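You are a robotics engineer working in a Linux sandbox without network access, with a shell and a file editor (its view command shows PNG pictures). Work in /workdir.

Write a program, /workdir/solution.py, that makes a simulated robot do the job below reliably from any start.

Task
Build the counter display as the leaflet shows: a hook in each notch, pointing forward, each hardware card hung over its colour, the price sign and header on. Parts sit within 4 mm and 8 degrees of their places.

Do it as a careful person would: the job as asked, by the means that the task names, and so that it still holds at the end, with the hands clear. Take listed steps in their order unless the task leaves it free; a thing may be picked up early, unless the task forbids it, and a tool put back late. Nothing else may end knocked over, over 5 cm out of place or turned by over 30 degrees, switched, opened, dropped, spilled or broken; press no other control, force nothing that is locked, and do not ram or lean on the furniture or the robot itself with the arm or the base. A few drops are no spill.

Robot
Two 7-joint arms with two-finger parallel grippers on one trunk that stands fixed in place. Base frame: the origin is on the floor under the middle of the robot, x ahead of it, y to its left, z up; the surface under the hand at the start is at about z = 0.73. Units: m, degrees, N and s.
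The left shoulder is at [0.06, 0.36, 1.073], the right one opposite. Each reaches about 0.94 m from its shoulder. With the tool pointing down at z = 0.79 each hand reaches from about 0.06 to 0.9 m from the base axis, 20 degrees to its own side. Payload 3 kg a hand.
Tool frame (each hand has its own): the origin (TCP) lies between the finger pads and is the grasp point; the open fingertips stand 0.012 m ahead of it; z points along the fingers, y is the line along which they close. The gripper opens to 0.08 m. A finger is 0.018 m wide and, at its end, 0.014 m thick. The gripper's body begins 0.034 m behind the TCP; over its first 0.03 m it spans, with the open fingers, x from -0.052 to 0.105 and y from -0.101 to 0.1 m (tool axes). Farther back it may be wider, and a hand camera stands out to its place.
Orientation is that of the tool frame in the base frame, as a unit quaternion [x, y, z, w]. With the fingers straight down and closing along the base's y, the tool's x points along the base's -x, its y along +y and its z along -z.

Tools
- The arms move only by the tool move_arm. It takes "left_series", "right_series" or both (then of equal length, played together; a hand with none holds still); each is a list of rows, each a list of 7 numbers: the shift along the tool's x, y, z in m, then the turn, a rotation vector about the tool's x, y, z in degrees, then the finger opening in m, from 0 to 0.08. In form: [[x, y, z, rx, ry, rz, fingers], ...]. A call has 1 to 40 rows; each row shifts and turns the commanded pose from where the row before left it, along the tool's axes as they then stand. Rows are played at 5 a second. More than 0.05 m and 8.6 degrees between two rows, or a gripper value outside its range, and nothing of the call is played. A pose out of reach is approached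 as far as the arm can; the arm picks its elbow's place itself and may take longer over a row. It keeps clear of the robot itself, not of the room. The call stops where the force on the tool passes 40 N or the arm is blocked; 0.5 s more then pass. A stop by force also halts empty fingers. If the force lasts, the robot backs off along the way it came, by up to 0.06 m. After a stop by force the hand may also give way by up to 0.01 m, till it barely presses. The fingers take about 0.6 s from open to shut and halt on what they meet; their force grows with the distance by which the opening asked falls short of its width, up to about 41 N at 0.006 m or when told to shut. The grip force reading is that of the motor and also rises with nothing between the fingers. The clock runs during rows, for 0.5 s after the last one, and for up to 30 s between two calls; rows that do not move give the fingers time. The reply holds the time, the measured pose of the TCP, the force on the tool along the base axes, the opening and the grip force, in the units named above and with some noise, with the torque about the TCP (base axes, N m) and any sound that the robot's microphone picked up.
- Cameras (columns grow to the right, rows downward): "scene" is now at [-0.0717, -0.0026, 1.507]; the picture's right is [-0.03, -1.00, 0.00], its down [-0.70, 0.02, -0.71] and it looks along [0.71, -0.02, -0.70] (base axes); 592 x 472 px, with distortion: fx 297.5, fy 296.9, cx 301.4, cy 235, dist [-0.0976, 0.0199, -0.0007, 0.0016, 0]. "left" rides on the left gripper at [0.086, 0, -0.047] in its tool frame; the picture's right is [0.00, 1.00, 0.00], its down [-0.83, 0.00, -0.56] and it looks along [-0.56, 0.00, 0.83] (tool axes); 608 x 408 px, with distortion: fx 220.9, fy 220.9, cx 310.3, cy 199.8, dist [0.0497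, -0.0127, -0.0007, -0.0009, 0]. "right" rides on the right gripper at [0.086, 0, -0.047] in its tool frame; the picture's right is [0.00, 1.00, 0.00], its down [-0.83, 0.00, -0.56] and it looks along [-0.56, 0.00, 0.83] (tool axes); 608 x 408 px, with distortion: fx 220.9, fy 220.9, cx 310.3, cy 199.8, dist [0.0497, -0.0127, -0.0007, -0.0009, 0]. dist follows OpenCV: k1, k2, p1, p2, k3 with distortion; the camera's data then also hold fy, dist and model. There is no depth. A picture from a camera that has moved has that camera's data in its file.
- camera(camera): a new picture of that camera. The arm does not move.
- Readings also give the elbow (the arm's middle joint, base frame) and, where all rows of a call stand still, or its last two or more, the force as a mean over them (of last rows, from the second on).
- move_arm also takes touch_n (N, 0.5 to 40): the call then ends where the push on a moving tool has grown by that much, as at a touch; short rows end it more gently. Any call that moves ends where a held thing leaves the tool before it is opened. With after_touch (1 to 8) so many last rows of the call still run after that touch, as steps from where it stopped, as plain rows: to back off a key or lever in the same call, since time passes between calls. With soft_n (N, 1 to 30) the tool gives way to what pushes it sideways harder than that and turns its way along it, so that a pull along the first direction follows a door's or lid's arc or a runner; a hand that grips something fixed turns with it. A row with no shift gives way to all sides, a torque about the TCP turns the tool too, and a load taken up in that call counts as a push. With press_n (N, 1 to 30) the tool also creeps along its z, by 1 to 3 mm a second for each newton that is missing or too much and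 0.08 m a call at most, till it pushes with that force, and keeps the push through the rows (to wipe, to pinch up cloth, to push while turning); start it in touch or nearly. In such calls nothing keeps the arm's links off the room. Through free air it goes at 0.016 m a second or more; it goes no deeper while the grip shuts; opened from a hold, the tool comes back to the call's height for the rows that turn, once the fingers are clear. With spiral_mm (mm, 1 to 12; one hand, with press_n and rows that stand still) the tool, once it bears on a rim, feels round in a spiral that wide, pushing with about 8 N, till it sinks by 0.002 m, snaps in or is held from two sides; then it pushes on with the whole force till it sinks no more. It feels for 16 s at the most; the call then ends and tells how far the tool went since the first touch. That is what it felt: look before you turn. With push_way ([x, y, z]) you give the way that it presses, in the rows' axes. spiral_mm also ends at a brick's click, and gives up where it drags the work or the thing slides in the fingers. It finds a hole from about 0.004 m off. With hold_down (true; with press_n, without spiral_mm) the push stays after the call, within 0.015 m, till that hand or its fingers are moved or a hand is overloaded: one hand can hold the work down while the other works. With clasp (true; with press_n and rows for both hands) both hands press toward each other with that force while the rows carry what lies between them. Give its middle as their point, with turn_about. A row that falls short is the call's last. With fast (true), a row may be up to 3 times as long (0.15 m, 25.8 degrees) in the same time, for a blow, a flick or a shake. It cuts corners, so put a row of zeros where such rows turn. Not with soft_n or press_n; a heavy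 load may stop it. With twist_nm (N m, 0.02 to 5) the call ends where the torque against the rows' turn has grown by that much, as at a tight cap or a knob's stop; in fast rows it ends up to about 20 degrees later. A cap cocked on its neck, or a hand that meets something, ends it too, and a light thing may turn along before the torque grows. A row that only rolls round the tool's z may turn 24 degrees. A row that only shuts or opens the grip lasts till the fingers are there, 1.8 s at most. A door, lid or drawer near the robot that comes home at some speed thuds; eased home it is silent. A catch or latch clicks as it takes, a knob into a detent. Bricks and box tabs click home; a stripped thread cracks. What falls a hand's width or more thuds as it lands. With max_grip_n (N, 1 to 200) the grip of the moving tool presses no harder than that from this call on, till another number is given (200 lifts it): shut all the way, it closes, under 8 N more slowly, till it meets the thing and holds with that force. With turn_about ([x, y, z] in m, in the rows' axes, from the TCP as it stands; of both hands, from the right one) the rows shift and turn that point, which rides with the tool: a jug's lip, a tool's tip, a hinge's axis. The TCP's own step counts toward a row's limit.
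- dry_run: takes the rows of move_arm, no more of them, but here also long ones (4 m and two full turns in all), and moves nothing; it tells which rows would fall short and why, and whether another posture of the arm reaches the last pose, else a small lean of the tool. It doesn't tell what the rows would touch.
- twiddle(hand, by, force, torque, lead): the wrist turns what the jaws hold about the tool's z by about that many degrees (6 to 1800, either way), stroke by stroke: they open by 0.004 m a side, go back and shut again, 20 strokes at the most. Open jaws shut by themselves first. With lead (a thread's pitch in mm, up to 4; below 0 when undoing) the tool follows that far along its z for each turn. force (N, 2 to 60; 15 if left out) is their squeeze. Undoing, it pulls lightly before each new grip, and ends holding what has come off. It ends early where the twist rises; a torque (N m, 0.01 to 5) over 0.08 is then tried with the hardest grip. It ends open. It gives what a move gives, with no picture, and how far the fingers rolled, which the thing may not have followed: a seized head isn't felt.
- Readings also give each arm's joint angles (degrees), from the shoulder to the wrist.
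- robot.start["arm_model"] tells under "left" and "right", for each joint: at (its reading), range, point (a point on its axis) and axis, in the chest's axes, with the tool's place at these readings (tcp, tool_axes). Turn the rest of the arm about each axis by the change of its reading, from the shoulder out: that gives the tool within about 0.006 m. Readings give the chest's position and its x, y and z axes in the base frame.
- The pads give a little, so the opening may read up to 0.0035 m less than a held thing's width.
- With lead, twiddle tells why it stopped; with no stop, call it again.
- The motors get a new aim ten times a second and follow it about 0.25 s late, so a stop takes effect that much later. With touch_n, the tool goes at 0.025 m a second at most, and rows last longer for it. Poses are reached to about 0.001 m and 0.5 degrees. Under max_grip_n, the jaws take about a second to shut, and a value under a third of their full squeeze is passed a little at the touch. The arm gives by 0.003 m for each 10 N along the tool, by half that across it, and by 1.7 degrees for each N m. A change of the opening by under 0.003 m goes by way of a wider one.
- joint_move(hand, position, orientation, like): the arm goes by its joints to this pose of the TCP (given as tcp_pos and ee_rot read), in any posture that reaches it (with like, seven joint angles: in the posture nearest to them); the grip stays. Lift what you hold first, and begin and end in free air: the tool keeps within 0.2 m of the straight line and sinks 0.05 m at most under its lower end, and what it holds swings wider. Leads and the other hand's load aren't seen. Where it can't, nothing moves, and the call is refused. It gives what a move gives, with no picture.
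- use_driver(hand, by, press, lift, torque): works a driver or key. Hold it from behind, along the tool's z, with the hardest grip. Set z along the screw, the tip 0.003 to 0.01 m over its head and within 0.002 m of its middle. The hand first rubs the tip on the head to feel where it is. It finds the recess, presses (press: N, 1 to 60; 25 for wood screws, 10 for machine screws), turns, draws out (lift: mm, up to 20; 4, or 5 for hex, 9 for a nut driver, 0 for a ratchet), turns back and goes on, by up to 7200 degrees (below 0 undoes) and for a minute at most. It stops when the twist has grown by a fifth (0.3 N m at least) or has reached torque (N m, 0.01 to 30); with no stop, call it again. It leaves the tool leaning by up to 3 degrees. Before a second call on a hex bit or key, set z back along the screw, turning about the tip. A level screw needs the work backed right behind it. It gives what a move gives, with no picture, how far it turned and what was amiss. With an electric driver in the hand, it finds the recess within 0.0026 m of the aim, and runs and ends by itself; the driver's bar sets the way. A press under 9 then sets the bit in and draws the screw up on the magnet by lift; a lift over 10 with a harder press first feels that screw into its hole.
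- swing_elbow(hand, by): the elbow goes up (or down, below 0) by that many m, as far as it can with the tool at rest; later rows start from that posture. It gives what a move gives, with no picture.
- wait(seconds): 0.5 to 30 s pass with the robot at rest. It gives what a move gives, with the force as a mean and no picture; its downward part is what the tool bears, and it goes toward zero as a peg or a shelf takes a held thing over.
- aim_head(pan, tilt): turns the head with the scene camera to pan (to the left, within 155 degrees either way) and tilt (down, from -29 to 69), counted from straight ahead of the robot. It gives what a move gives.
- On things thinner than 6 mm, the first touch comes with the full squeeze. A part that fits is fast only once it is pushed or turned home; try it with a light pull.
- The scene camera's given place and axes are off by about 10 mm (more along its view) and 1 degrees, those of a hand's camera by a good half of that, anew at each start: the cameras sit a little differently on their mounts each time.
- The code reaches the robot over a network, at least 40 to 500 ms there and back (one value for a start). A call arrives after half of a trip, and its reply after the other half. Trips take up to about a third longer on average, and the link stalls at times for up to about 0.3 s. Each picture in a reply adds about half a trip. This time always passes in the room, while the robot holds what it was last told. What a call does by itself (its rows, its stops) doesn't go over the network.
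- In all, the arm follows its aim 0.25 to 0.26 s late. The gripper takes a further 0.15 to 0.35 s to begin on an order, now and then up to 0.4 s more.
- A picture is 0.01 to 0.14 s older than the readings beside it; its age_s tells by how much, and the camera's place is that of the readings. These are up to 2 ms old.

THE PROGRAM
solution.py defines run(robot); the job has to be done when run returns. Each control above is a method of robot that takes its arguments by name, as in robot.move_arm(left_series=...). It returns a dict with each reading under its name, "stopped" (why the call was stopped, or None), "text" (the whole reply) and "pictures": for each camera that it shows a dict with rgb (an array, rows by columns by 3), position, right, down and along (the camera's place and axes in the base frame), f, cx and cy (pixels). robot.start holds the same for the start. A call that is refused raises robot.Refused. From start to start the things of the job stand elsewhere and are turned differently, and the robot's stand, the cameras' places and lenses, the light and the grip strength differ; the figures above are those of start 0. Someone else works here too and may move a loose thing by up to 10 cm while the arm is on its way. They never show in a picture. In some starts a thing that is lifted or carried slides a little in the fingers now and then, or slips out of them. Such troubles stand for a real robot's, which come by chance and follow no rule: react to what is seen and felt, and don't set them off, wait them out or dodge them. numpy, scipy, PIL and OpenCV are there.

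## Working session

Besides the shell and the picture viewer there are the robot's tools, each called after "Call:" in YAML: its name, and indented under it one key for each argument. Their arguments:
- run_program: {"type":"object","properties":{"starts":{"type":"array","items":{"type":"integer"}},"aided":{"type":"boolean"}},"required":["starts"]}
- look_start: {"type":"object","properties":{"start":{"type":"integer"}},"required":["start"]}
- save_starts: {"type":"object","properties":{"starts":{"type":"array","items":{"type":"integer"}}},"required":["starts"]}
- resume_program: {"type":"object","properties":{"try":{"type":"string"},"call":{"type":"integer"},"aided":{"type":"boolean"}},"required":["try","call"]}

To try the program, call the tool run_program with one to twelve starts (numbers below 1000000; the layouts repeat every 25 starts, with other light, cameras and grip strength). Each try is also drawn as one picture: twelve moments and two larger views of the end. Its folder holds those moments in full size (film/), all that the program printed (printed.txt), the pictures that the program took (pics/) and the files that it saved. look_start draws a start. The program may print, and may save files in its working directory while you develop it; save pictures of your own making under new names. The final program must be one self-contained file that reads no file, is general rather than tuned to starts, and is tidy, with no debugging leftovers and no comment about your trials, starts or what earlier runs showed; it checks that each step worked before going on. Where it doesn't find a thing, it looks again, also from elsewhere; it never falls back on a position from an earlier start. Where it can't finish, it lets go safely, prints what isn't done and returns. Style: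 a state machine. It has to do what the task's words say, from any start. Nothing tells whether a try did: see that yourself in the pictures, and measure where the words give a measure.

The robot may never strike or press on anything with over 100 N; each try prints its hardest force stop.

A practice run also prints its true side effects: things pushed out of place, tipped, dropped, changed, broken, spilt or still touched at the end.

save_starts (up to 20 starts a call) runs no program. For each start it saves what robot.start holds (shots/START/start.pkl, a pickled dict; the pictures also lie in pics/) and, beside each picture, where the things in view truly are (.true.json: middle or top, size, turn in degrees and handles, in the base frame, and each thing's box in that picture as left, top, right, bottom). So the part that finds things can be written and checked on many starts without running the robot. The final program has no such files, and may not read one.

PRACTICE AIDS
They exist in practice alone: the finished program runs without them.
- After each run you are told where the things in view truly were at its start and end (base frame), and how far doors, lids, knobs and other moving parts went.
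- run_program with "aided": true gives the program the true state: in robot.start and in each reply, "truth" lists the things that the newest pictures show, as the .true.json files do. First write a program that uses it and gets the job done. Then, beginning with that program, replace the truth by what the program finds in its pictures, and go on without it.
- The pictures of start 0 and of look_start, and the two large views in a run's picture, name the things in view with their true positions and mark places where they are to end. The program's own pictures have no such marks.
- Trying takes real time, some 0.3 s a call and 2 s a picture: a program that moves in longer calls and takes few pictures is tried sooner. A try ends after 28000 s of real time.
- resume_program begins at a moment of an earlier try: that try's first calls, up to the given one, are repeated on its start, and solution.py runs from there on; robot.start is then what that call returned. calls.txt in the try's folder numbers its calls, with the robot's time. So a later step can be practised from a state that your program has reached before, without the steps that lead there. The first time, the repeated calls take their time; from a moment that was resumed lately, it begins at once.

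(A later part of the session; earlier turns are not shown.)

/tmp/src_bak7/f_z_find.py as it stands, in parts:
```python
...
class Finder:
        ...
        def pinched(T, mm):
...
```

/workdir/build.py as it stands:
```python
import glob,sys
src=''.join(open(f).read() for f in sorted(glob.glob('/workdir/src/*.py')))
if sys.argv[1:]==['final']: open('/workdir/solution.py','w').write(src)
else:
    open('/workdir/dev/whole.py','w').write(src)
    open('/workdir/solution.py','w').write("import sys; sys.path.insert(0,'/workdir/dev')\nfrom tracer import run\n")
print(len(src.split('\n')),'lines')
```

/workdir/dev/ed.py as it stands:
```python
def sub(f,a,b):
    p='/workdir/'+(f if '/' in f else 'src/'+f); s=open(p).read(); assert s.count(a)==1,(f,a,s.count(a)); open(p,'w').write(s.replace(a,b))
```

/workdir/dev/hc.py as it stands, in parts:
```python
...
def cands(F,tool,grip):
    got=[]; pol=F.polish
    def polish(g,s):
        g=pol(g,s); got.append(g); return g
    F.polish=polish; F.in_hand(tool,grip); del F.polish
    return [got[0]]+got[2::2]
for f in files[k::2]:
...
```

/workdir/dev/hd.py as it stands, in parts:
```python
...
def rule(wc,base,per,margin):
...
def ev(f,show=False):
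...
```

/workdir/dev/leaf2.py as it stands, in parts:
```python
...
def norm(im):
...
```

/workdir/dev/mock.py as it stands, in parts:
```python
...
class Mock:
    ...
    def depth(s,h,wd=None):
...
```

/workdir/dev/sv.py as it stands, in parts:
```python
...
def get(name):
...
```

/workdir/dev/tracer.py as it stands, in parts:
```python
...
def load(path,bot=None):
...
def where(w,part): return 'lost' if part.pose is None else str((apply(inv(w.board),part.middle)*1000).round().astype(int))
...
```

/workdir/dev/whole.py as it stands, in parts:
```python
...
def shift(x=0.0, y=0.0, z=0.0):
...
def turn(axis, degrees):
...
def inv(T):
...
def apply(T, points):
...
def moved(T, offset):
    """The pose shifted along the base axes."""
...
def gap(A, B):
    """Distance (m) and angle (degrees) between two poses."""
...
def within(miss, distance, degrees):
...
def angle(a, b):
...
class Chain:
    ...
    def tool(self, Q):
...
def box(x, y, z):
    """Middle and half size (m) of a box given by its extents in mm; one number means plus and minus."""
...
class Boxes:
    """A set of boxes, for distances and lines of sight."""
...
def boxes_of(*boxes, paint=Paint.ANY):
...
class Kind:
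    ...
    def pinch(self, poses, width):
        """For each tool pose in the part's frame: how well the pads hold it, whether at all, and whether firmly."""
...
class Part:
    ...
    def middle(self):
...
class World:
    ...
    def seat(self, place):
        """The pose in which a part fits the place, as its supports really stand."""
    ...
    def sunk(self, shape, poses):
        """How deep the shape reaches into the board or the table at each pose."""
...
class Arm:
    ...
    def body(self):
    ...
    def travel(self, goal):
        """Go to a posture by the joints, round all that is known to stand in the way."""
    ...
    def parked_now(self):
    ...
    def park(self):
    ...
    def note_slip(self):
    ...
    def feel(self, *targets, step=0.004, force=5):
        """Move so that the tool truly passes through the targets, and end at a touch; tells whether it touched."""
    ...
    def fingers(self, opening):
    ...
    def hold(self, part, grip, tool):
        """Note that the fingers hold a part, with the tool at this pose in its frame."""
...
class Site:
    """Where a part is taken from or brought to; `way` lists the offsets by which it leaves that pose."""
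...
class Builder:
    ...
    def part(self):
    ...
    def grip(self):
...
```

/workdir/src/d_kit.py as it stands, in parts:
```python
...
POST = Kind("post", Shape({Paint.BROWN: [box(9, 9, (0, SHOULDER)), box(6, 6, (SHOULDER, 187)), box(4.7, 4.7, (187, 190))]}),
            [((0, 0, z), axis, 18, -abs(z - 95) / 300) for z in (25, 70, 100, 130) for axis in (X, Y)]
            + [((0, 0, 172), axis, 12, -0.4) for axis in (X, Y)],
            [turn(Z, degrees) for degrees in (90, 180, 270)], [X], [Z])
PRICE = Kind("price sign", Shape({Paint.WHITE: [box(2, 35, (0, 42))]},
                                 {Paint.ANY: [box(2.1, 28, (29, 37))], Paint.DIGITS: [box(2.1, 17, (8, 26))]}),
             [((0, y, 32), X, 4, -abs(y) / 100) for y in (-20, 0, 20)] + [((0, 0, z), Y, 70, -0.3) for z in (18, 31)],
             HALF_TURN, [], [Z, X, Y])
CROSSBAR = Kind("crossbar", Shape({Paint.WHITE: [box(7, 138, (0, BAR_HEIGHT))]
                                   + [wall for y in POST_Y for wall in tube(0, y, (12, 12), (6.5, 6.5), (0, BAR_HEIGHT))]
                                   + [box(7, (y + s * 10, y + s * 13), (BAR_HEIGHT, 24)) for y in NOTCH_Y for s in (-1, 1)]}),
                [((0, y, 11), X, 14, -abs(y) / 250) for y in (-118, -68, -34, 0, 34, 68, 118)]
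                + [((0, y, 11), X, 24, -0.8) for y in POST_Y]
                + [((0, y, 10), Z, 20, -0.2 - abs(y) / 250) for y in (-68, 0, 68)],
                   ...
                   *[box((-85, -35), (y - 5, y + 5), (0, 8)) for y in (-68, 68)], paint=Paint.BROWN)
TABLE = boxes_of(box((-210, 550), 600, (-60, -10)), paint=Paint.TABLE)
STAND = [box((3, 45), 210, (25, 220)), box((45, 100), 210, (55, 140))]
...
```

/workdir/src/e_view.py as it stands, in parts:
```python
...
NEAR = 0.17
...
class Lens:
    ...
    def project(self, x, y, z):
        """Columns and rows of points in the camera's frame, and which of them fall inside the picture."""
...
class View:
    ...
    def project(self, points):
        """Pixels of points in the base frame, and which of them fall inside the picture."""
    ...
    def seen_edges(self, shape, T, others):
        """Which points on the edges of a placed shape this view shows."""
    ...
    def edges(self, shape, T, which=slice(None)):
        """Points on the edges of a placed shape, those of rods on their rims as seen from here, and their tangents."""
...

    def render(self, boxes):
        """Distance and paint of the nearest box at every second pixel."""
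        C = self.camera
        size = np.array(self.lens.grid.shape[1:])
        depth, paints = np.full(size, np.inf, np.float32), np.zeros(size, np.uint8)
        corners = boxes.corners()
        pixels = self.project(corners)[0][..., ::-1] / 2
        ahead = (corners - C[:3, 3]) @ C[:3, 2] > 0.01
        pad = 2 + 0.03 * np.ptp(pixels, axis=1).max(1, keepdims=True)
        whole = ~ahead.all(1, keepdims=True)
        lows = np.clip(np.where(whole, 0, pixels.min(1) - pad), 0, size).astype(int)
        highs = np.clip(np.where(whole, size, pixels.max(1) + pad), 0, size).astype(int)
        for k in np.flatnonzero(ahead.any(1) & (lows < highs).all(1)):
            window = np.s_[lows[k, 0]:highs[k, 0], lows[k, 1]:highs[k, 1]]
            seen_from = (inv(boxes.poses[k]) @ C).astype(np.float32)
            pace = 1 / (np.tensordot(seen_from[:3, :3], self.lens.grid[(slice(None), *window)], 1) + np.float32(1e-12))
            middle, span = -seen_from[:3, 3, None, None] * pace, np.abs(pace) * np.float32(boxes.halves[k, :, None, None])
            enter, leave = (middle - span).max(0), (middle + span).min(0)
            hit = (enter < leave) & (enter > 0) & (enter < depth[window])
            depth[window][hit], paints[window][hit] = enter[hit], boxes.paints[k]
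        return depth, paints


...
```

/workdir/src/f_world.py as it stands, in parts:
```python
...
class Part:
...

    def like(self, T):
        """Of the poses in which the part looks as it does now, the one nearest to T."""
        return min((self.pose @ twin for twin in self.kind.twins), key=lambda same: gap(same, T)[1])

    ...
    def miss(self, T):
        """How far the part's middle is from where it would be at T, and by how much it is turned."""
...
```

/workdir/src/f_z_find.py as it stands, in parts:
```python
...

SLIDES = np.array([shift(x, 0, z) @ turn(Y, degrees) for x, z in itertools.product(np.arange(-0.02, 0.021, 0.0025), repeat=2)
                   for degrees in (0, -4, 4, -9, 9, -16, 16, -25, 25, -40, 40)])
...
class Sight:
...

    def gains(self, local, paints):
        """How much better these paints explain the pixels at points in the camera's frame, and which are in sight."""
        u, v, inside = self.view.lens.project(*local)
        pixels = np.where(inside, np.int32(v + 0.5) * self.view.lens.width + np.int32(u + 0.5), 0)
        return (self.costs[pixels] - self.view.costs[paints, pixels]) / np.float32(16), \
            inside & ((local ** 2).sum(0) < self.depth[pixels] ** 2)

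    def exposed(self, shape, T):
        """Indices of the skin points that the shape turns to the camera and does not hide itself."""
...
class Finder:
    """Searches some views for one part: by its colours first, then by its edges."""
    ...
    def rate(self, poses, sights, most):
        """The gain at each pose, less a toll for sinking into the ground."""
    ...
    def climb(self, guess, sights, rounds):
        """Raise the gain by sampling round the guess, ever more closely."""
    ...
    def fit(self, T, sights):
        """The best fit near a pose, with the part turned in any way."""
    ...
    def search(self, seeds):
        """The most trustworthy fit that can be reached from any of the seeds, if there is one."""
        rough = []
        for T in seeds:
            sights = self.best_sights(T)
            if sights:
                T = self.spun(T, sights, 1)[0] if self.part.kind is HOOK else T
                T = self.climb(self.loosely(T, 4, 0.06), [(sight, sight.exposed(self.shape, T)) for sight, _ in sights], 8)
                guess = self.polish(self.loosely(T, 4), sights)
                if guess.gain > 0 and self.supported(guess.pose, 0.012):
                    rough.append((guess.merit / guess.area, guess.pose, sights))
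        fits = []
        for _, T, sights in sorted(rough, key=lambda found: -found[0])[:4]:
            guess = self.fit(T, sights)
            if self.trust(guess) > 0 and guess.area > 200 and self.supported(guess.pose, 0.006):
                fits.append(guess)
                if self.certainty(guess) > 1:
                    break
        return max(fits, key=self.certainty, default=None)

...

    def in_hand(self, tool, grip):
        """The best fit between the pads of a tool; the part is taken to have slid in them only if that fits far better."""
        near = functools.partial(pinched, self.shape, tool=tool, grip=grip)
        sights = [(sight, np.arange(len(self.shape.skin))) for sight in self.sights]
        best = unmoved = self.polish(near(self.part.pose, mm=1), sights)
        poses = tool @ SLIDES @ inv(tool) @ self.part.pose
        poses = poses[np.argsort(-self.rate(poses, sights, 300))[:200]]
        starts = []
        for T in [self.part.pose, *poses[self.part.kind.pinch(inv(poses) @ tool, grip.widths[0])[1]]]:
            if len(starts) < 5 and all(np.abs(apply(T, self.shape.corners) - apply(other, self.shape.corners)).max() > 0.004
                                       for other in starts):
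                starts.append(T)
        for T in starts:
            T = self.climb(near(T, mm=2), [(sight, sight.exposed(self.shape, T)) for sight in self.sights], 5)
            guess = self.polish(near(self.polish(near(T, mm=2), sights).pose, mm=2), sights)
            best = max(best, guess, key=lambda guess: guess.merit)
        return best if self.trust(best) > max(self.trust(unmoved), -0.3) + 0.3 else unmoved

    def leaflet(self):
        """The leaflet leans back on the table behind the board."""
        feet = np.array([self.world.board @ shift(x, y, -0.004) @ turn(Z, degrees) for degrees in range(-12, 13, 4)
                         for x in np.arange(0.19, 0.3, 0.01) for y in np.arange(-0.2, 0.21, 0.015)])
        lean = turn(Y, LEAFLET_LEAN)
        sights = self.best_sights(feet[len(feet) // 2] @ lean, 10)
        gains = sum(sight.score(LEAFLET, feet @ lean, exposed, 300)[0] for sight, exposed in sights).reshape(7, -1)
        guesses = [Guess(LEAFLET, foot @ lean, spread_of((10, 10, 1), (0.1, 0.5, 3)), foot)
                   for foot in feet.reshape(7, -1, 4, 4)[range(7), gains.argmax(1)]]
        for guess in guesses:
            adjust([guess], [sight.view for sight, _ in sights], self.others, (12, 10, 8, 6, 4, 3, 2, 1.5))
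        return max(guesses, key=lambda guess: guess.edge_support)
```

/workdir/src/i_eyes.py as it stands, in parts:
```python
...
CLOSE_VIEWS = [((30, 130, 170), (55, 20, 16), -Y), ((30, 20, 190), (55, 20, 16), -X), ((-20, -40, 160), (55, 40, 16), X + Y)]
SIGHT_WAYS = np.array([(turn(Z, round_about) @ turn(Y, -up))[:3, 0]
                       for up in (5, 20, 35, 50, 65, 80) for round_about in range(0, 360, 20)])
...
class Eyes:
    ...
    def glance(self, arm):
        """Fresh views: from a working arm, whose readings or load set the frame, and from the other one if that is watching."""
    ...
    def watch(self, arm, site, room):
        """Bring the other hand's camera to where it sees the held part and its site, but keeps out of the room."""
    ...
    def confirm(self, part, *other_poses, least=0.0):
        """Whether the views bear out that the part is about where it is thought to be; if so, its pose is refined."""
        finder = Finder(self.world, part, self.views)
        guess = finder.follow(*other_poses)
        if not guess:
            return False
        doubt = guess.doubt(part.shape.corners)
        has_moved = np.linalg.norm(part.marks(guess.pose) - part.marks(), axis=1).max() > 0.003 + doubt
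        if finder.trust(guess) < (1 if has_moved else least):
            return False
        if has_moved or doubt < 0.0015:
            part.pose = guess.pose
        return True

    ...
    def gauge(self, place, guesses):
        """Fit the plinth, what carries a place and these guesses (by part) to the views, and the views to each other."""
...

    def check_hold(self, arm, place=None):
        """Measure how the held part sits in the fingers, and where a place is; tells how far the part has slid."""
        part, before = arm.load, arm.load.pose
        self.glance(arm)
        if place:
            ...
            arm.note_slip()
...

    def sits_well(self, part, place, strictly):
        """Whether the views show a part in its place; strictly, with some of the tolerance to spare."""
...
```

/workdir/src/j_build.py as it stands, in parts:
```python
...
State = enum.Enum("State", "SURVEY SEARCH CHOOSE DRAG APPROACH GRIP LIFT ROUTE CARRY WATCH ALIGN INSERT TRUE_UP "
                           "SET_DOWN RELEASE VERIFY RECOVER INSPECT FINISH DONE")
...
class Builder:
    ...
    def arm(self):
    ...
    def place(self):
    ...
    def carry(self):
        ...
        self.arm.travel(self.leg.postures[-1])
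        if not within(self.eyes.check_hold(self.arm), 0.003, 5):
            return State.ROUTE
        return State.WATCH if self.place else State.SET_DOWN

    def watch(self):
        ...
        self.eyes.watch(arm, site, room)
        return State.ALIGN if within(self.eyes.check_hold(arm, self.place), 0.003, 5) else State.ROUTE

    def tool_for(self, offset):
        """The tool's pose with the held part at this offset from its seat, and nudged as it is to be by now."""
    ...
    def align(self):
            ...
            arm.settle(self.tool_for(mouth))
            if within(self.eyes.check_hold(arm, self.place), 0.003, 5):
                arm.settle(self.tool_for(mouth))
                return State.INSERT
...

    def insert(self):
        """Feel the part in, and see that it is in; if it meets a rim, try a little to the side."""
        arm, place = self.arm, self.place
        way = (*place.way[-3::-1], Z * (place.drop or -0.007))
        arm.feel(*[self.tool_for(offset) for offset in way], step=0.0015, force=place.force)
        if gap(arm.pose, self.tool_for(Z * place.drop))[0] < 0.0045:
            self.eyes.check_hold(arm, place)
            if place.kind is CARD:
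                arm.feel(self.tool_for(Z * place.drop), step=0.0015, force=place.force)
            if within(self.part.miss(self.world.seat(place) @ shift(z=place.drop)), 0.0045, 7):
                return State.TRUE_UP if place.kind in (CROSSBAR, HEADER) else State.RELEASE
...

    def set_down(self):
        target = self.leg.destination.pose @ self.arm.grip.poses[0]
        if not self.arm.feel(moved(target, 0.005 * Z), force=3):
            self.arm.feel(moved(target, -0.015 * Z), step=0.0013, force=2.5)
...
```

```bash
cd /workdir && cp -r src /tmp/src_bak11 && cd dev && python - <<'E'
from ed import sub
sub('e_view.py','''    def render(self, boxes):''','''    def edge_field(self, zoom):
        """The picture, shrunk by the zoom, as complex numbers: as great as its edges are clear, at twice their normals' angle."""
        shade = cv2.resize(self.tone, None, fx=1 / zoom, fy=1 / zoom, interpolation=cv2.INTER_AREA) ** 0.3 / 0.3
        doubled = np.square((cv2.Sobel(shade, -1, 1, 0) + 1j * cv2.Sobel(shade, -1, 0, 1)) / 8).sum(2)
        return doubled / (cv2.dilate(np.abs(doubled), np.ones((3, 3))) + 0.1 ** 2)

    def render(self, boxes):''')
sub('f_z_find.py','''    def gains(self, local, paints):
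        """How much better these paints explain the pixels at points in the camera's frame, and which are in sight."""
        u, v, inside = self.view.lens.project(*local)
        pixels = np.where(inside, np.int32(v + 0.5) * self.view.lens.width + np.int32(u + 0.5), 0)
        return (self.costs[pixels] - self.view.costs[paints, pixels]) / np.float32(16), \\
            inside & ((local ** 2).sum(0) < self.depth[pixels] ** 2)
''','''    def pixels(self, local):
        """The numbers of the pixels at points in the camera's frame, and which of the points are in sight."""
        u, v, inside = self.view.lens.project(*local)
        pixels = np.where(inside, np.int32(v + 0.5) * self.view.lens.width + np.int32(u + 0.5), 0)
        return pixels, inside & ((local ** 2).sum(0) < self.depth[pixels] ** 2)

    def gains(self, local, paints):
        """How much better these paints explain the pixels at points in the camera's frame, and which are in sight."""
        pixels, seen = self.pixels(local)
        return (self.costs[pixels] - self.view.costs[paints, pixels]) / np.float32(16), seen

    def edge_gains(self, shape, T, turned, shifts):
        """For the shape turned a little from T to each of some poses, and then shifted: how well its edges meet the picture's."""
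        view, gains = self.view, np.zeros((len(turned), len(shifts)))
        shown = view.seen_edges(shape, T, Boxes())
        if not len(shown):
            return gains
        stride, C = 1 + len(shown) // 160, view.camera
        zoom = max(NEAR / np.median((apply(T, shape.points[shown]) - view.eye) @ C[:3, 2]), 1)
        field = cv2.resize(view.edge_field(zoom).view(np.float32).reshape(-1, round(view.lens.width / zoom), 2), view.rgb.shape[1::-1])
        for k, T in enumerate(turned):
            points, tangents = view.edges(shape, T, shown[::stride])
            ways = (view.project(points + 1e-4 * tangents)[0] - view.project(points)[0]) @ (1, 1j) / 1e-4
            pixels, seen = self.pixels(np.float32(apply(inv(C), points).T[:, None]) + np.float32(shifts @ C[:3, :3]).T[..., None])
            meeting = -(field.view(np.complex64).ravel()[pixels] * np.complex64(np.exp(-2j * np.angle(ways)))).real
            gains[k] = (seen * (np.maximum(meeting, 0) - 0.3)) @ np.float32(np.minimum(np.abs(ways), view.lens.focus[0] / NEAR))
        return gains * stride * shape.spacing
''')
s=open('/workdir/src/f_z_find.py').read()
a=s.index('    def in_hand(self'); b=s.index('    def leaflet(self)')
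s=s[:a]+'''    def slid(self, tool, grip, count):
        """Some poses to which the part may have slid between the pads of a tool, going by its edges."""
        T, marks = self.part.pose, self.part.marks()
        radius = np.linalg.norm(apply(inv(tool) @ T, self.shape.corners)[:, ::2], axis=1).max()
        turned = np.array([tool @ turn(Y, np.degrees(arc / radius)) @ inv(tool) @ T for arc in np.arange(-24, 25) * 0.0016])
        shifts = np.array(list(itertools.product(np.arange(-12, 13) * 0.0013, repeat=2))) @ tool[:3, [0, 2]].T
        gains = sum(sight.edge_gains(self.shape, T, turned, shifts) for sight in self.sights)
        gains -= SLIDE_TOLL * np.hypot(np.arange(-24, 25)[:, None] * 0.0008, np.linalg.norm(shifts, axis=1))
        best = np.unravel_index(np.argsort(-gains, axis=None)[:600], gains.shape)
        poses, found = np.array([moved(turned[k], shifts[n]) for k, n in zip(*best)]), []
        for T in poses[self.part.kind.pinch(inv(poses) @ tool, grip.widths[0])[1]]:
            if len(found) < count and all(np.abs(self.part.marks(T) - self.part.marks(other)).max() > 0.0025 for other in found):
                found.append(T)
        return found

    def in_hand(self, tool, grip):
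        """The best fit between the pads of a tool; the farther the part would have slid in them, the better it has to fit."""
        near = functools.partial(pinched, self.shape, tool=tool, grip=grip)
        sights = [(sight, np.arange(len(self.shape.skin))) for sight in self.sights]
        poses = tool @ SLIDES @ inv(tool) @ self.part.pose
        poses = poses[np.argsort(-self.rate(poses, sights, 300))[:200]]
        starts = [self.climb(near(T, mm=2), [(sight, sight.exposed(self.shape, T)) for sight in self.sights], 5)
                  for T in poses[self.part.kind.pinch(inv(poses) @ tool, grip.widths[0])[1]][:1]]
        guesses = [self.polish(near(T, mm=1.5), sights) for T in (self.part.pose, *self.slid(tool, grip, 4), *starts)]
        return guesses[0]

'''+s[b:]
s=s.replace('SLIDES = np.array','SLIDE_TOLL = 1000\nSLIDES = np.array')
open('/workdir/src/f_z_find.py','w').write(s)
sub('dev/hc.py','return [got[0]]+got[2::2]','return got')
E
cd .. && python build.py && (timeout 1500 python dev/hc.py 0 > /tmp/hc0.log 2>&1 & timeout 1500 python dev/hc.py 1 > /tmp/hc1.log 2>&1; wait) ; cat /tmp/hc?.log; python dev/hd.py
```

```text
2714 lines
421 234.715633714
422 238.957290705
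   ('card', 1) false 0/37  missed 2/26 (no cand 1)
   ('card', 2) false 0/36  missed 1/24 (no cand 0)
   ('crossbar', 1) false 0/4  missed 4/6 (no cand 2)
   ('crossbar', 2) false 0/9  missed 5/11 (no cand 1)
   ('header', 1) false 1/9  missed 6/7 (no cand 4)
   ('header', 2) false 1/8  missed 2/7 (no cand 1)
   ('hook', 1) false 0/47  missed 16/44 (no cand 7)
   ('hook', 2) false 3/28  missed 12/29 (no cand 3)
   ('post', 1) false 3/57  missed 46/55 (no cand 20)
   ('post', 2) false 3/84  missed 50/92 (no cand 9)
   ('price sign', 1) false 8/28  missed 35/41 (no cand 32)
   ('price sign', 2) false 1/35  missed 19/38 (no cand 19)
false 20/382 missed 198/380 (nc 99) | 2v false 8/200 missed 89/201 (nc 33)
0 0.3 0 5 false 14/382 missed 125/380 (nc 99) | 2v false 0/200 missed 39/201 (nc 33)
0 0.3 1 0 false 6/382 missed 126/380 (nc 99) | 2v false 0/200 missed 39/201 (nc 33)
0 0.3 2 0 false 5/382 missed 130/380 (nc 99) | 2v false 0/200 missed 39/201 (nc 33)
0 0.3 1 8 false 6/382 missed 129/380 (nc 99) | 2v false 0/200 missed 39/201 (nc 33)
0 0.45 0 5 false 14/382 missed 126/380 (nc 99) | 2v false 0/200 missed 39/201 (nc 33)
0 0.45 1 0 false 9/382 missed 126/380 (nc 99) | 2v false 0/200 missed 39/201 (nc 33)
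0 0.45 2 0 false 5/382 missed 135/380 (nc 99) | 2v false 0/200 missed 40/201 (nc 33)
0 0.45 1 8 false 7/382 missed 131/380 (nc 99) | 2v false 0/200 missed 39/201 (nc 33)
0.03 0.3 0 5 false 11/382 missed 122/380 (nc 99) | 2v false 0/200 missed 36/201 (nc 33)
0.03 0.3 1 0 false 6/382 missed 124/380 (nc 99) | 2v false 0/200 missed 36/201 (nc 33)
0.03 0.3 2 0 false 5/382 missed 131/380 (nc 99) | 2v false 0/200 missed 39/201 (nc 33)
0.03 0.3 1 8 false 6/382 missed 125/380 (nc 99) | 2v false 0/200 missed 36/201 (nc 33)
0.03 0.45 0 5 false 15/382 missed 122/380 (nc 99) | 2v false 0/200 missed 37/201 (nc 33)
0.03 0.45 1 0 false 7/382 missed 121/380 (nc 99) | 2v false 0/200 missed 36/201 (nc 33)
0.03 0.45 2 0 false 4/382 missed 129/380 (nc 99) | 2v false 0/200 missed 37/201 (nc 33)
0.03 0.45 1 8 false 6/382 missed 127/380 (nc 99) | 2v false 0/200 missed 36/201 (nc 33)
0.07 0.3 0 5 false 13/382 missed 124/380 (nc 99) | 2v false 2/200 missed 38/201 (nc 33)
0.07 0.3 1 0 false 9/382 missed 125/380 (nc 99) | 2v false 0/200 missed 38/201 (nc 33)
0.07 0.3 2 0 false 5/382 missed 129/380 (nc 99) | 2v false 0/200 missed 41/201 (nc 33)
0.07 0.3 1 8 false 7/382 missed 124/380 (nc 99) | 2v false 0/200 missed 38/201 (nc 33)
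0.07 0.45 0 5 false 15/382 missed 119/380 (nc 99) | 2v false 1/200 missed 37/201 (nc 33)
0.07 0.45 1 0 false 9/382 missed 123/380 (nc 99) | 2v false 0/200 missed 38/201 (nc 33)
0.07 0.45 2 0 false 5/382 missed 130/380 (nc 99) | 2v false 0/200 missed 41/201 (nc 33)
0.07 0.45 1 8 false 6/382 missed 124/380 (nc 99) | 2v false 0/200 missed 38/201 (nc 33)
0.15 0.3 0 5 false 26/382 missed 132/380 (nc 99) | 2v false 8/200 missed 47/201 (nc 33)
0.15 0.3 1 0 false 19/382 missed 134/380 (nc 99) | 2v false 6/200 missed 48/201 (nc 33)
0.15 0.3 2 0 false 11/382 missed 135/380 (nc 99) | 2v false 3/200 missed 48/201 (nc 33)
0.15 0.3 1 8 false 12/382 missed 135/380 (nc 99) | 2v false 5/200 missed 49/201 (nc 33)
0.15 0.45 0 5 false 26/382 missed 130/380 (nc 99) | 2v false 8/200 missed 47/201 (nc 33)
0.15 0.45 1 0 false 18/382 missed 131/380 (nc 99) | 2v false 6/200 missed 47/201 (nc 33)
0.15 0.45 2 0 false 10/382 missed 136/380 (nc 99) | 2v false 3/200 missed 48/201 (nc 33)
0.15 0.45 1 8 false 11/382 missed 132/380 (nc 99) | 2v false 4/200 missed 48/201 (nc 33)
```

```bash
cd /workdir && cat > dev/he.py <<'E'
from hd import *
f=rule(0.03,0.35,1.5,2); print(ev(f,True))
for c in D:
    g=f(c); u=c['rows'][0]
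    if (c['err0']<3 and g['err']>4.5) or (c['views']==2 and c['err0']>4.5 and g['err']>4):
        print(c['file'][14:-3].replace('_start',' ').replace('/case',' ').replace('_hand',''),'F' if c['fake'] else '','%dv'%c['views'],'err0 %.0f -> %.0f best %.0f'%(c['err0'],g['err'],min(r['err'] for r in c['rows'])),'share %.2f/%d -> %.2f/%d move %.0f doubt %.1f'%(u['sup']/max(u['len'],1),u['len'],g['sup']/max(g['len'],1),g['len'],g['move'],g['doubt']))
for k in sorted({c['kind'] for c in D}):
    for v in (1,2): print(k,v,np.percentile([c['rows'][0]['doubt'] for c in D if c['kind']==k and c['views']==v and c['err0']<3],(10,50,90)).round(1),np.percentile([c['rows'][0]['sup']/max(c['rows'][0]['len'],1) for c in D if c['kind']==k and c['views']==v and c['err0']<3],(3,10,50)).round(2),np.percentile([c['rows'][0]['len'] for c in D if c['kind']==k and c['views']==v],(10,50)).round())
E
cd dev && python he.py
```

```text
   ('card', 1) false 0/37  missed 3/26 (no cand 1)
   ('card', 2) false 0/36  missed 0/24 (no cand 0)
   ('crossbar', 1) false 0/4  missed 4/6 (no cand 2)
   ('crossbar', 2) false 0/9  missed 1/11 (no cand 1)
   ('header', 1) false 0/9  missed 4/7 (no cand 4)
   ('header', 2) false 0/8  missed 1/7 (no cand 1)
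   ('hook', 1) false 3/47  missed 15/44 (no cand 7)
   ('hook', 2) false 0/28  missed 4/29 (no cand 3)
   ('post', 1) false 0/57  missed 31/55 (no cand 20)
   ('post', 2) false 0/84  missed 12/92 (no cand 9)
   ('price sign', 1) false 2/28  missed 34/41 (no cand 32)
   ('price sign', 2) false 0/35  missed 19/38 (no cand 19)
false 5/382 missed 128/380 (nc 99) | 2v false 0/200 missed 37/201 (nc 33)
012 43 0669_hook  2v err0 5 -> 6 best 2 share 0.44/619 -> 0.48/633 move 2 doubt 0.5
012 43 0693_hook  2v err0 5 -> 6 best 6 share 0.56/647 -> 0.56/647 move 1 doubt 0.5
012 52 0282_price_sign F 2v err0 8 -> 4 best 4 share 0.48/403 -> 0.48/403 move 4 doubt 1.1
012 52 0310_price_sign F 2v err0 11 -> 8 best 8 share 0.49/389 -> 0.49/389 move 3 doubt 1.0
012 55 0297_hook  1v err0 1 -> 14 best 1 share 0.40/384 -> 0.50/373 move 15 doubt 0.6
012 66 0336_post  2v err0 12 -> 12 best 4 share 0.66/895 -> 0.66/895 move 1 doubt 0.7
015 50 0166_post F 2v err0 8 -> 8 best 8 share 0.25/719 -> 0.25/719 move 1 doubt 1.1
015 50 0834_header F 2v err0 35 -> 34 best 9 share 0.20/1040 -> 0.32/1046 move 22 doubt 1.6
015 51 0142_post F 2v err0 8 -> 5 best 2 share 0.28/828 -> 0.67/747 move 6 doubt 1.1
015 56 0316_post  2v err0 26 -> 6 best 6 share 0.61/575 -> 0.70/613 move 20 doubt 1.1
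015 56 0338_post  2v err0 26 -> 6 best 6 share 0.59/579 -> 0.67/627 move 20 doubt 1.1
015 56 0360_post  2v err0 23 -> 11 best 5 share 0.56/570 -> 0.62/587 move 13 doubt 1.2
015 56 0728_price_sign  2v err0 11 -> 11 best 11 share 0.57/246 -> 0.57/246 move 1 doubt 2.5
015 56 0742_price_sign  2v err0 16 -> 17 best 17 share 0.62/229 -> 0.62/229 move 3 doubt 2.5
015 56 0764_price_sign  2v err0 18 -> 18 best 12 share 0.59/219 -> 0.59/219 move 4 doubt 2.7
015 56 0779_price_sign  2v err0 23 -> 23 best 11 share 0.57/230 -> 0.57/230 move 3 doubt 2.6
015 56 0801_price_sign  2v err0 24 -> 24 best 14 share 0.69/234 -> 0.69/234 move 4 doubt 2.4
015 56 0909_price_sign  2v err0 21 -> 21 best 8 share 0.43/319 -> 0.45/317 move 2 doubt 1.2
015 80 0297_price_sign  2v err0 10 -> 12 best 8 share 0.47/403 -> 0.49/422 move 3 doubt 1.2
012 43 0453_post F 2v err0 8 -> 11 best 11 share 0.35/633 -> 0.35/633 move 3 doubt 0.8
012 52 0260_price_sign F 2v err0 10 -> 4 best 4 share 0.51/420 -> 0.51/420 move 6 doubt 0.9
012 54 0108_post F 2v err0 25 -> 5 best 2 share 0.18/650 -> 0.53/645 move 52 doubt 1.0
012 54 0279_crossbar F 2v err0 38 -> 40 best 37 share 0.26/1079 -> 0.44/920 move 15 doubt 0.9
012 54 0488_hook  2v err0 17 -> 5 best 5 share 0.24/489 -> 0.54/481 move 14 doubt 0.6
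012 66 0392_price_sign  1v err0 1 -> 8 best 1 share 0.80/133 -> 0.89/144 move 8 doubt 1.5
012 73 0151_post F 2v err0 14 -> 5 best 3 share 0.15/635 -> 0.59/653 move 15 doubt 1.0
012 73 0415_hook  1v err0 1 -> 5 best 3 share 0.52/314 -> 0.56/317 move 6 doubt 0.6
012 73 0563_hook  2v err0 10 -> 6 best 5 share 0.40/485 -> 0.59/479 move 4 doubt 0.6
015 56 0310_post  2v err0 27 -> 7 best 7 share 0.54/578 -> 0.66/598 move 20 doubt 1.1
015 56 0327_post  2v err0 25 -> 26 best 7 share 0.59/570 -> 0.59/570 move 0 doubt 1.5
015 56 0349_post  2v err0 25 -> 5 best 5 share 0.62/564 -> 0.70/575 move 20 doubt 1.1
015 56 0530_price_sign  2v err0 16 -> 8 best 6 share 0.37/342 -> 0.54/310 move 25 doubt 1.3
015 56 0736_price_sign  2v err0 17 -> 16 best 16 share 0.56/240 -> 0.56/240 move 2 doubt 2.5
015 56 0753_price_sign  2v err0 17 -> 17 best 13 share 0.62/227 -> 0.62/227 move 2 doubt 2.5
015 56 0773_price_sign  2v err0 23 -> 23 best 17 share 0.57/244 -> 0.57/244 move 1 doubt 2.5
015 56 0790_price_sign  2v err0 23 -> 23 best 12 share 0.65/230 -> 0.65/230 move 3 doubt 2.5
015 56 0903_price_sign  2v err0 21 -> 21 best 8 share 0.56/324 -> 0.56/324 move 1 doubt 1.3
015 80 0269_price_sign  1v err0 2 -> 14 best 2 share 0.75/135 -> 0.86/212 move 21 doubt 2.0
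015 80 0275_price_sign  2v err0 17 -> 9 best 5 share 0.42/383 -> 0.54/330 move 19 doubt 1.3
015 80 0291_price_sign  2v err0 11 -> 10 best 7 share 0.53/395 -> 0.53/395 move 1 doubt 1.2
015 80 0347_price_sign F 2v err0 8 -> 6 best 5 share 0.57/232 -> 0.57/232 move 3 doubt 1.8
015 80 0438_hook  1v err0 1 -> 5 best 1 share 0.59/343 -> 0.62/403 move 6 doubt 0.9
card 1 [0.3 0.5 0.9] [0.32 0.44 0.74] [392. 434.]
card 2 [0.2 0.3 0.8] [0.33 0.46 0.64] [648. 757.]
crossbar 1 [0.5 0.7 0.9] [0.69 0.71 0.76] [331. 585.]
crossbar 2 [0.3 0.9 1. ] [0.56 0.58 0.68] [1391. 1852.]
header 1 [0.8 1.8 3.9] [0.64 0.71 0.82] [163. 350.]
header 2 [0.6 1.1 1.3] [0.57 0.57 0.69] [1060. 1317.]
hook 1 [0.5 0.8 1.2] [0.43 0.5  0.63] [194. 319.]
hook 2 [0.5 0.7 1. ] [0.44 0.49 0.57] [321. 473.]
post 1 [0.6 1.  1.3] [0.47 0.53 0.69] [125. 185.]
post 2 [0.6 1.  1.1] [0.47 0.55 0.63] [554. 651.]
price sign 1 [0.7 1.1 1.5] [0.7  0.77 0.91] [128. 156.]
price sign 2 [0.7 0.9 1.2] [0.65 0.67 0.77] [239. 348.]
```

```bash
cd /workdir/dev && python - <<'E'
from ed import sub
s=open('/workdir/src/f_z_find.py').read()
a=s.index('    def slid(self'); b=s.index('    def leaflet(self)')
s=s[:a]+'''    def slid_by_edges(self, tool, grip):
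        """A few poses to which the part may have slid a little between the pads of a tool, going by its edges."""
        T, arcs = self.part.pose, np.arange(-24, 25) * 0.0016
        radius = np.linalg.norm(apply(inv(tool) @ T, self.shape.corners)[:, ::2], axis=1).max()
        turned = np.array([tool @ turn(Y, np.degrees(arc / radius)) @ inv(tool) @ T for arc in arcs])
        shifts = np.array(list(itertools.product(np.arange(-12, 13) * 0.0013, repeat=2))) @ tool[:3, [0, 2]].T
        gains = sum(sight.edge_gains(self.shape, T, turned, shifts) for sight in self.sights)
        gains -= 1000 * np.hypot(arcs[:, None] / 2, np.linalg.norm(shifts, axis=1))
        best = np.unravel_index(np.argsort(-gains, axis=None)[:600], gains.shape)
        poses, found = np.array([moved(turned[k], shifts[n]) for k, n in zip(*best)]), []
        for T in poses[self.part.kind.pinch(inv(poses) @ tool, grip.widths[0])[1]]:
            if len(found) < 4 and all(np.abs(self.part.marks(T) - self.part.marks(other)).max() > 0.0025 for other in found):
                found.append(T)
        return found

    def slid_by_colours(self, tool, grip, sights):
        """The pose, if any, to which the part is likeliest to have slid, even a long way, going by its colours."""
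        poses = tool @ SLIDES @ inv(tool) @ self.part.pose
        poses = poses[np.argsort(-self.rate(poses, sights, 300))[:200]]
        return [self.climb(pinched(self.shape, T, tool, grip, 2), [(sight, sight.exposed(self.shape, T)) for sight, _ in sights], 5)
                for T in poses[self.part.kind.pinch(inv(poses) @ tool, grip.widths[0])[1]][:1]]

    def in_hand(self, tool, grip):
        """The best fit between the pads of a tool; the farther the part would have slid in them, the better it has to fit."""
        sights = [(sight, np.arange(len(self.shape.skin))) for sight in self.sights]
        starts = (self.part.pose, *self.slid_by_edges(tool, grip), *self.slid_by_colours(tool, grip, sights))
        guesses = [self.polish(pinched(self.shape, T, tool, grip, 1.5), sights) for T in starts]
        colour_weight = 0.03 * guesses[0].edge_length / max(guesses[0].area, 1)
        return max(guesses, key=lambda guess: guess.edge_support - 0.35 * guess.edge_length + colour_weight * guess.gain
                   - 1500 * self.part.travel(guess.pose))

'''+s[b:]
s=s.replace('SLIDE_TOLL = 1000\n','')
open('/workdir/src/f_z_find.py','w').write(s)
sub('f_world.py','''    def like(self, T):''','''    def travel(self, T):
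        """The longest way that any of these points would go if the part were moved to T."""
        return np.linalg.norm(self.marks(T) - self.marks(), axis=1).max()

    def like(self, T):''')
sub('i_eyes.py','has_moved = np.linalg.norm(part.marks(guess.pose) - part.marks(), axis=1).max() > 0.003 + doubt','has_moved = part.travel(guess.pose) > 0.003 + doubt')
s=open('/workdir/src/i_eyes.py').read()
a=s.index('    def check_hold(self'); b=s.index('    def sits_well(self')
s=s[:a]+'''    def fit_load(self, arm):
        """The pose in which the views show the held part, and how far that is to be trusted."""
        finder = Finder(self.world, arm.load, self.views)
        guess = finder.in_hand(arm.pose, arm.grip)
        return guess.pose, finder.trust(guess)

    def check_hold(self, arm, place=None):
        """Measure how the held part sits in the fingers, and where a place is; tells how far the part has slid.

        What the hand's own camera shows of a slide is in doubt till the other hand has seen it from the side."""
        part, before = arm.load, arm.load.pose
        self.glance(arm)
        if place:
            self.gauge(place, {})
        T, trust = self.fit_load(arm)
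        if arm.other.parked_now() and not place and (trust < -0.6 or not within(part.miss(T), *SLIDE)):
            self.watch(arm, Site(part.pose), arm.body())
            self.glance(arm)
            T, trust = self.fit_load(arm)
        if arm.width < 0.001 and trust < -0.5:
            arm.note_slip()
        if not within(part.miss(T), *SLIDE):
            part.pose = T
            T, trust = self.fit_load(arm)
        part.pose = before if within(part.miss(before), 0.0015, 2.5) and within(part.miss(T), 0.0015, 2.5) else T
        if place:
            self.gauge(place, {part: pinched(part.shape, part.pose, arm.pose, arm.grip, 1)})
        arm.hold(part, arm.grip, inv(part.pose) @ arm.pose)
        return not within(part.miss(before), *SLIDE)

'''+s[b:]
s=s.replace("tells how far the part has slid.\n","tells whether the part has slid.\n")
s=s.replace("SIGHT_WAYS = ","SLIDE = (0.003, 5)\nSIGHT_WAYS = ",1)
open('/workdir/src/i_eyes.py','w').write(s)
sub('j_build.py','''        if not within(self.eyes.check_hold(self.arm), 0.003, 5):
            return State.ROUTE''','''        if self.eyes.check_hold(self.arm):
            return State.ROUTE''')
sub('j_build.py','return State.ALIGN if within(self.eyes.check_hold(arm, self.place), 0.003, 5) else State.ROUTE','return State.ROUTE if self.eyes.check_hold(arm, self.place) else State.ALIGN')
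sub('j_build.py','if within(self.eyes.check_hold(arm, self.place), 0.003, 5):\n                arm.settle','if not self.eyes.check_hold(arm, self.place):\n                arm.settle')
sub('j_build.py','''    def set_down(self):
''','''    def set_down(self):
        self.arm.other.park()
''')
E
grep -n "check_hold" ../src/*.py mock.py tracer.py; grep -n "in_hand" mock.py
```

```text
../src/i_eyes.py:261:    def check_hold(self, arm, place=None):
../src/j_build.py:153:        self.eyes.check_hold(self.arm)
../src/j_build.py:171:        if self.eyes.check_hold(self.arm):
../src/j_build.py:180:        return State.ROUTE if self.eyes.check_hold(arm, self.place) else State.ALIGN
../src/j_build.py:197:            if not self.eyes.check_hold(arm, self.place):
../src/j_build.py:209:            self.eyes.check_hold(arm, place)
```

```bash
cd /workdir/dev && python - <<'E'
from ed import sub
sub('i_eyes.py','''        if not within(part.miss(T), *SLIDE):
            part.pose = T
            T, trust = self.fit_load(arm)
        part.pose = before if within(part.miss(before), 0.0015, 2.5) and within(part.miss(T), 0.0015, 2.5) else T
''','''        if not within(part.miss(T), 0.0015, 2.5):
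            part.pose = T
            part.pose = self.fit_load(arm)[0]
''')
sub('j_build.py','''        way = (*place.way[-3::-1], Z * (place.drop or -0.007))
        arm.feel(*[self.tool_for(offset) for offset in way], step=0.0015, force=place.force)
        if gap(arm.pose, self.tool_for(Z * place.drop))[0] < 0.0045:
''','''        way = (*place.way[-3::-1], Z * (place.drop or -0.02))
        rests = arm.feel(*[self.tool_for(offset) for offset in way], step=0.0015, force=place.force) and not place.drop
        if gap(arm.pose, self.tool_for(Z * (self.sunk() if rests else place.drop)))[0] < 0.0045:
''')
sub('j_build.py','if within(self.part.miss(self.world.seat(place) @ shift(z=place.drop)), 0.0045, 7):','if within(self.part.miss(self.world.seat(place) @ shift(z=self.sunk() if rests else place.drop)), 0.0045, 7):')
sub('j_build.py','''    def insert(self):''','''    def sunk(self):
        """The held part's height over its seat if it seems to be below it, and so must have slid up in the fingers."""
        return min(self.part.middle[2] - apply(self.world.seat(self.place), self.part.shape.middle)[2], 0)

    def insert(self):''')
E
cd .. && python build.py && cd dev && (timeout 900 python mock.py 10 0.1 4 > /tmp/m1.log 2>&1 & timeout 900 python sv.py 015_start51 015_start68 44 30 > /tmp/sv.log 2>&1; wait); tail -3 /tmp/m1.log; tail -3 ../runs/mock10_4/printed.txt; cat /tmp/sv.log
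```

```text
2739 lines
The display is built.
end t=1100 real 212 cpu 206 mem 392 calls 705 pics 249 troubles 4
TRUE: all in place
015_start51 14 40s crossbar 0.9 (1.4,0.77); <<price sign err 667 trust 1.3>>
015_start68 14 32s price sign 0.2 (1.0,0.40)
44 14 43s <<crossbar err 8 trust 0.3>>
30 14 34s <<green card NONE>>; <<hook err 202 trust 0.3>>
```

```bash
cd /workdir && python - <<'E'
import json,collections,numpy as np
R=collections.defaultdict(list)
for n in range(25):
    out={}
    for c in ['scene','left','right']:
        for t in json.load(open(f'/workdir/shots/{n}/pics/000_{c}.true.json'))['things']: out[t['name'],tuple(t['centre'])]=t
    T=list(out.values())
    b=[t for t in T if 'board' in t['name'] or 'plinth' in t['name']]
    y0=[t for t in T if 'plinth' in t['name']][0]['centre'][1]
    for t in T:
        for k in ('post','price','crossbar','header'):
            if k in t['name']: R[k].append((tuple(np.round((np.array(t['centre'])-(0.725,y0,0.74))*1000).astype(int).tolist()),t['yaw'],t['tilt']))
for k,v in R.items(): print(k,collections.Counter(v).most_common(12))
E
```

```text
Traceback (most recent call last):
  File "<stdin>", line 9, in <module>
IndexError: list index out of range
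```

```bash
cd /workdir && python - <<'E'
import json,collections,numpy as np
R=collections.defaultdict(list)
for n in range(25):
    out={}
    for c in ['scene','left','right']:
        for t in json.load(open(f'/workdir/shots/{n}/pics/000_{c}.true.json'))['things']: out[t['name'],tuple(t['centre'])]=t
    T=list(out.values())
    if n==0: print([(t['name'],t['centre']) for t in T])
    y0=[t for t in T if 'crossbar' in t['name']][0]['centre'][1]
    for t in T:
        for k in ('post','price','crossbar','header'):
            if k in t['name']: R[k].append((tuple(np.round((np.array(t['centre'])-(0.725,y0,0.74))*1000).astype(int).tolist()),t['yaw'],t['tilt']))
for k,v in R.items(): print(k,collections.Counter(v).most_common(12))
E
```

```text
[('display post', [0.825, 0.21, 0.835]), ('display post', [0.825, 0.29, 0.835]), ('display crossbar', [0.665, -0.03, 0.76]), ('display hook', [0.699, 0.174, 0.752]), ('display hook', [0.886, 0.303, 0.752]), ('display hook', [0.661, 0.363, 0.752]), ('display hook', [0.836, 0.397, 0.752]), ('red hardware card', [0.92, -0.284, 0.739]), ('yellow hardware card', [0.667, -0.393, 0.747]), ('blue hardware card', [0.703, -0.453, 0.748]), ('green hardware card', [0.855, -0.368, 0.747]), ('price sign', [0.625, -0.33, 0.761]), ('header sign', [0.544, 0.103, 0.768]), ('counter display board', [0.725, -0.03, 0.746]), ('display plinth', [0.787, -0.03, 0.766])]
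post [(((100, 240, 95), -90.0, 0), 17), (((100, 320, 95), -90.0, 0), 17), (((100, 340, 95), -90.0, 0), 1), (((100, 420, 95), -90.0, 0), 1), (((100, 351, 95), -90.0, 0), 1), (((100, 431, 95), -90.0, 0), 1), (((100, 238, 95), -90.0, 0), 1), (((100, 318, 95), -90.0, 0), 1), (((100, 129, 95), -90.0, 0), 1), (((100, 209, 95), -90.0, 0), 1), (((100, 303, 95), -90.0, 0), 1), (((100, 383, 95), -90.0, 0), 1)]
crossbar [(((-60, 0, 20), -90.0, 0), 17), (((-36, 0, 19), 89.0, 2), 1), (((-56, 0, 18), -88.0, 2), 1), (((-78, 0, 20), -93.0, 0), 1), (((-32, 0, 18), 88.0, 2), 1), (((-66, 0, 20), -95.0, 0), 1), (((-22, 0, 16), -89.0, 26), 1), (((-66, 0, 18), 86.0, 2), 1), (((161, 0, 12), -90.0, 0), 1)]
price [(((-100, -300, 21), -90.0, 0), 17), (((-100, -200, 21), -90.0, 0), 1), (((-100, -189, 21), -90.0, 0), 1), (((-100, -302, 21), -90.0, 0), 1), (((-100, -411, 21), -90.0, 0), 1), (((-100, -237, 21), -90.0, 0), 1), (((-100, -270, 21), -90.0, 0), 1), (((-100, -442, 21), -90.0, 0), 1), (((-100, -287, 21), -90.0, 0), 1)]
header [(((-125, 0, 33), -90.0, 0), 6), (((-181, 133, 28), -86.0, 2), 1), (((-150, -121, 33), 87.0, 0), 1), (((-125, 100, 33), -90.0, 0), 1), (((-126, 79, 33), 89.0, 0), 1), (((-99, 118, 33), -91.0, 0), 1), (((-162, -173, 33), -87.0, 0), 1), (((-136, 22, 33), -90.0, 0), 1), (((-125, -111, 33), -90.0, 0), 1), (((-119, 29, 33), -95.0, 0), 1), (((-106, 142, 33), 86.0, 0), 1), (((-189, -19, 23), 91.0, 0), 1)]
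```

```bash
cd /workdir/dev && python - <<'E'
from ed import sub
sub('d_kit.py','TABLE = boxes_of(box((-210, 550)','IN_HOLDERS = {POST: [shift(0.1, 0.24), shift(0.1, 0.32)], PRICE: [shift(-0.1, -0.3)], CROSSBAR: [shift(-0.06, 0, 0.008)]}\nTABLE = boxes_of(box((-210, 550)')
sub('f_z_find.py','''        rough = []
        for T in seeds:''','''        rough = []
        for T in (*seeds, *[self.world.board @ T for T in IN_HOLDERS.get(self.part.kind, ())]):''')
sub('f_z_find.py','"""The most trustworthy fit that can be reached from any of the seeds, if there is one."""','"""The most trustworthy fit that can be reached from any of the seeds or of the board\'s holders, if there is one."""')
E
cd .. && python build.py && cd dev && (timeout 900 python sv.py 015_start51 44 > /tmp/sv1.log 2>&1 & V=1 timeout 900 python sv.py 015_start68 30 > /tmp/sv.log 2>&1; wait); cat /tmp/sv1.log /tmp/sv.log; cat opts.json; ls resume.txt STOP; df -h /workdir | tail -1; du -sh ../runs
```

```text
2740 lines
015_start51 14 32s <<price sign err 663 trust 1.0>>
44 14 43s <<crossbar err 8 trust 0.4>>
015_start68 14 35s crossbar 1.8 (2.3,0.65); header 2.0 (3.3,0.69); post 1.3 (3.6,0.57); post 1.1 (3.3,0.54); price sign 0.2 (1.0,0.40); red card 1.5 (2.0,0.74); yellow card 2.0 (2.5,0.61); blue card 1.5 (2.0,0.75); green card 2.5 (3.0,0.71); hook 1.4 (3.6,0.59); hook 1.3 (3.3,0.57); hook 1.3 (2.5,0.58); hook 1.1 (3.6,0.55)
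30 14 36s crossbar 2.1 (2.9,0.70); header 2.2 (3.8,0.72); post 2.0 (3.5,0.68); post 2.0 (3.9,0.69); price sign 1.9 (2.4,0.77); red card 2.5 (3.0,0.69); yellow card 2.9 (3.4,0.76); blue card 2.1 (4.2,0.61); <<green card NONE>>; hook 1.8 (4.0,0.66); hook 1.9 (3.6,0.67); hook 1.3 (4.0,0.58); <<hook err 202 trust 0.3>>
{"troubles":10,"seconds":5400}
/dev/vda        252G  7.1G   75G   9% /
3.9G	../runsls: cannot access 'resume.txt': No such file or directory
ls: cannot access 'STOP': No such file or directory
```

```bash
cd /workdir/dev && cat sv2.py | head -30; cat col2.py | head -40
```

```text
"""python sv2.py SET PARTNAME : overlay of the find in its best views"""
from sv import *
from f2 import overlay2
rows=[]
for name,pn in zip(sys.argv[1::2],sys.argv[2::2]):
    n,w,V=get(name); w.leaflet.pose=Finder(w,w.leaflet,V).leaflet().pose
    for p in w.parts:
        F=Finder(w,p,V); seeds=F.seeds(10); g=F.search(seeds); p.pose=g and g.pose
        if p.name==pn: break
    print(name,where(w,p),stats(F,g),[(apply(inv(w.board)@T,p.shape.middle)*1000).round().tolist() for T in seeds])
    rows.append(np.hstack([overlay2(s.view,[(p.shape,p.pose)],2,(400,400)) for s,_ in (F.best_sights(p.pose,3)*3)[:3]]))
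cv2.imwrite('/workdir/v/a.png',np.vstack(rows))
import sys; sys.path.insert(0,'/workdir/dev')
from tracer import *
D=pickle.load(open('/tmp/colset.pkl','rb')); K=np.ones((3,3),np.uint8)
KN=['','post','price sign','crossbar','header','hook','card']
def core(a): return cv2.erode(a,K)==cv2.dilate(a,K)
for e in D: e['core']=core(e['p1'])&core(e['kind']); e['p']=e['p0'] if e['tag']=='high' else e['p1']
def bal_old(f,p):
    plain=np.isin(p,(Paint.BOARD,Paint.TABLE,Paint.TEAL))
    return np.median(f[plain]-MIDDLES[p[plain]],axis=0) if plain.sum()>1500 else None
def bal_board(f,p,lo=0.2,hi=0.6):
    plain=p==Paint.BOARD
    if plain.sum()<3000: plain=np.isin(p,(Paint.BOARD,Paint.TABLE,Paint.TEAL))
    if plain.sum()<1500: return None
    r=f[plain]-MIDDLES[p[plain]]; a,b=np.quantile(r[:,0],(lo,hi))
    return np.median(r[(r[:,0]>=a)&(r[:,0]<=b)],axis=0)
def bal_low(f,p,lo=0.2,hi=0.6):
    plain=np.isin(p,(Paint.BOARD,Paint.TABLE,Paint.TEAL))
    if plain.sum()<1500: return None
    r=f[plain]-MIDDLES[p[plain]]; a,b=np.quantile(r[:,0],(lo,hi))
    return np.median(r[(r[:,0]>=a)&(r[:,0]<=b)],axis=0)
def samples(bal):
    out={}; last={}; rng=np.random.default_rng(0)
    for e in D:
        f=colour_features(e['rgb']); b=bal(f,e['p']); b=last.get(e['set'],0) if b is None else b; last[e['set']]=b; f=f-b
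        key=e['kind'].astype(int)*32+e['p1']
        for k in np.unique(key[e['core']]):
            x=f[(key==k)&e['core']]
            if len(x)>15: out.setdefault((KN[k//32],Paint(k%32).name),[]).append(x[rng.integers(len(x),size=40)])
    return {k:np.concatenate(v) for k,v in out.items()}
if __name__=='__main__':
    np.set_printoptions(precision=2,suppress=True)
    S=[samples(b) for b in (bal_old,bal_board,bal_low)]
    for k in sorted(S[0]):
        if k[1] in('ANY','ROBOT') or len(S[0][k])<600: continue
        print(k,len(S[0][k])//40,'model',MIDDLES[Paint[k[1]]],'|',' | '.join('%s %s'%(np.median(s[k],0),np.diff(np.quantile(s[k],(0.1,0.9),axis=0),axis=0)[0]/2.56) for s in S))
```

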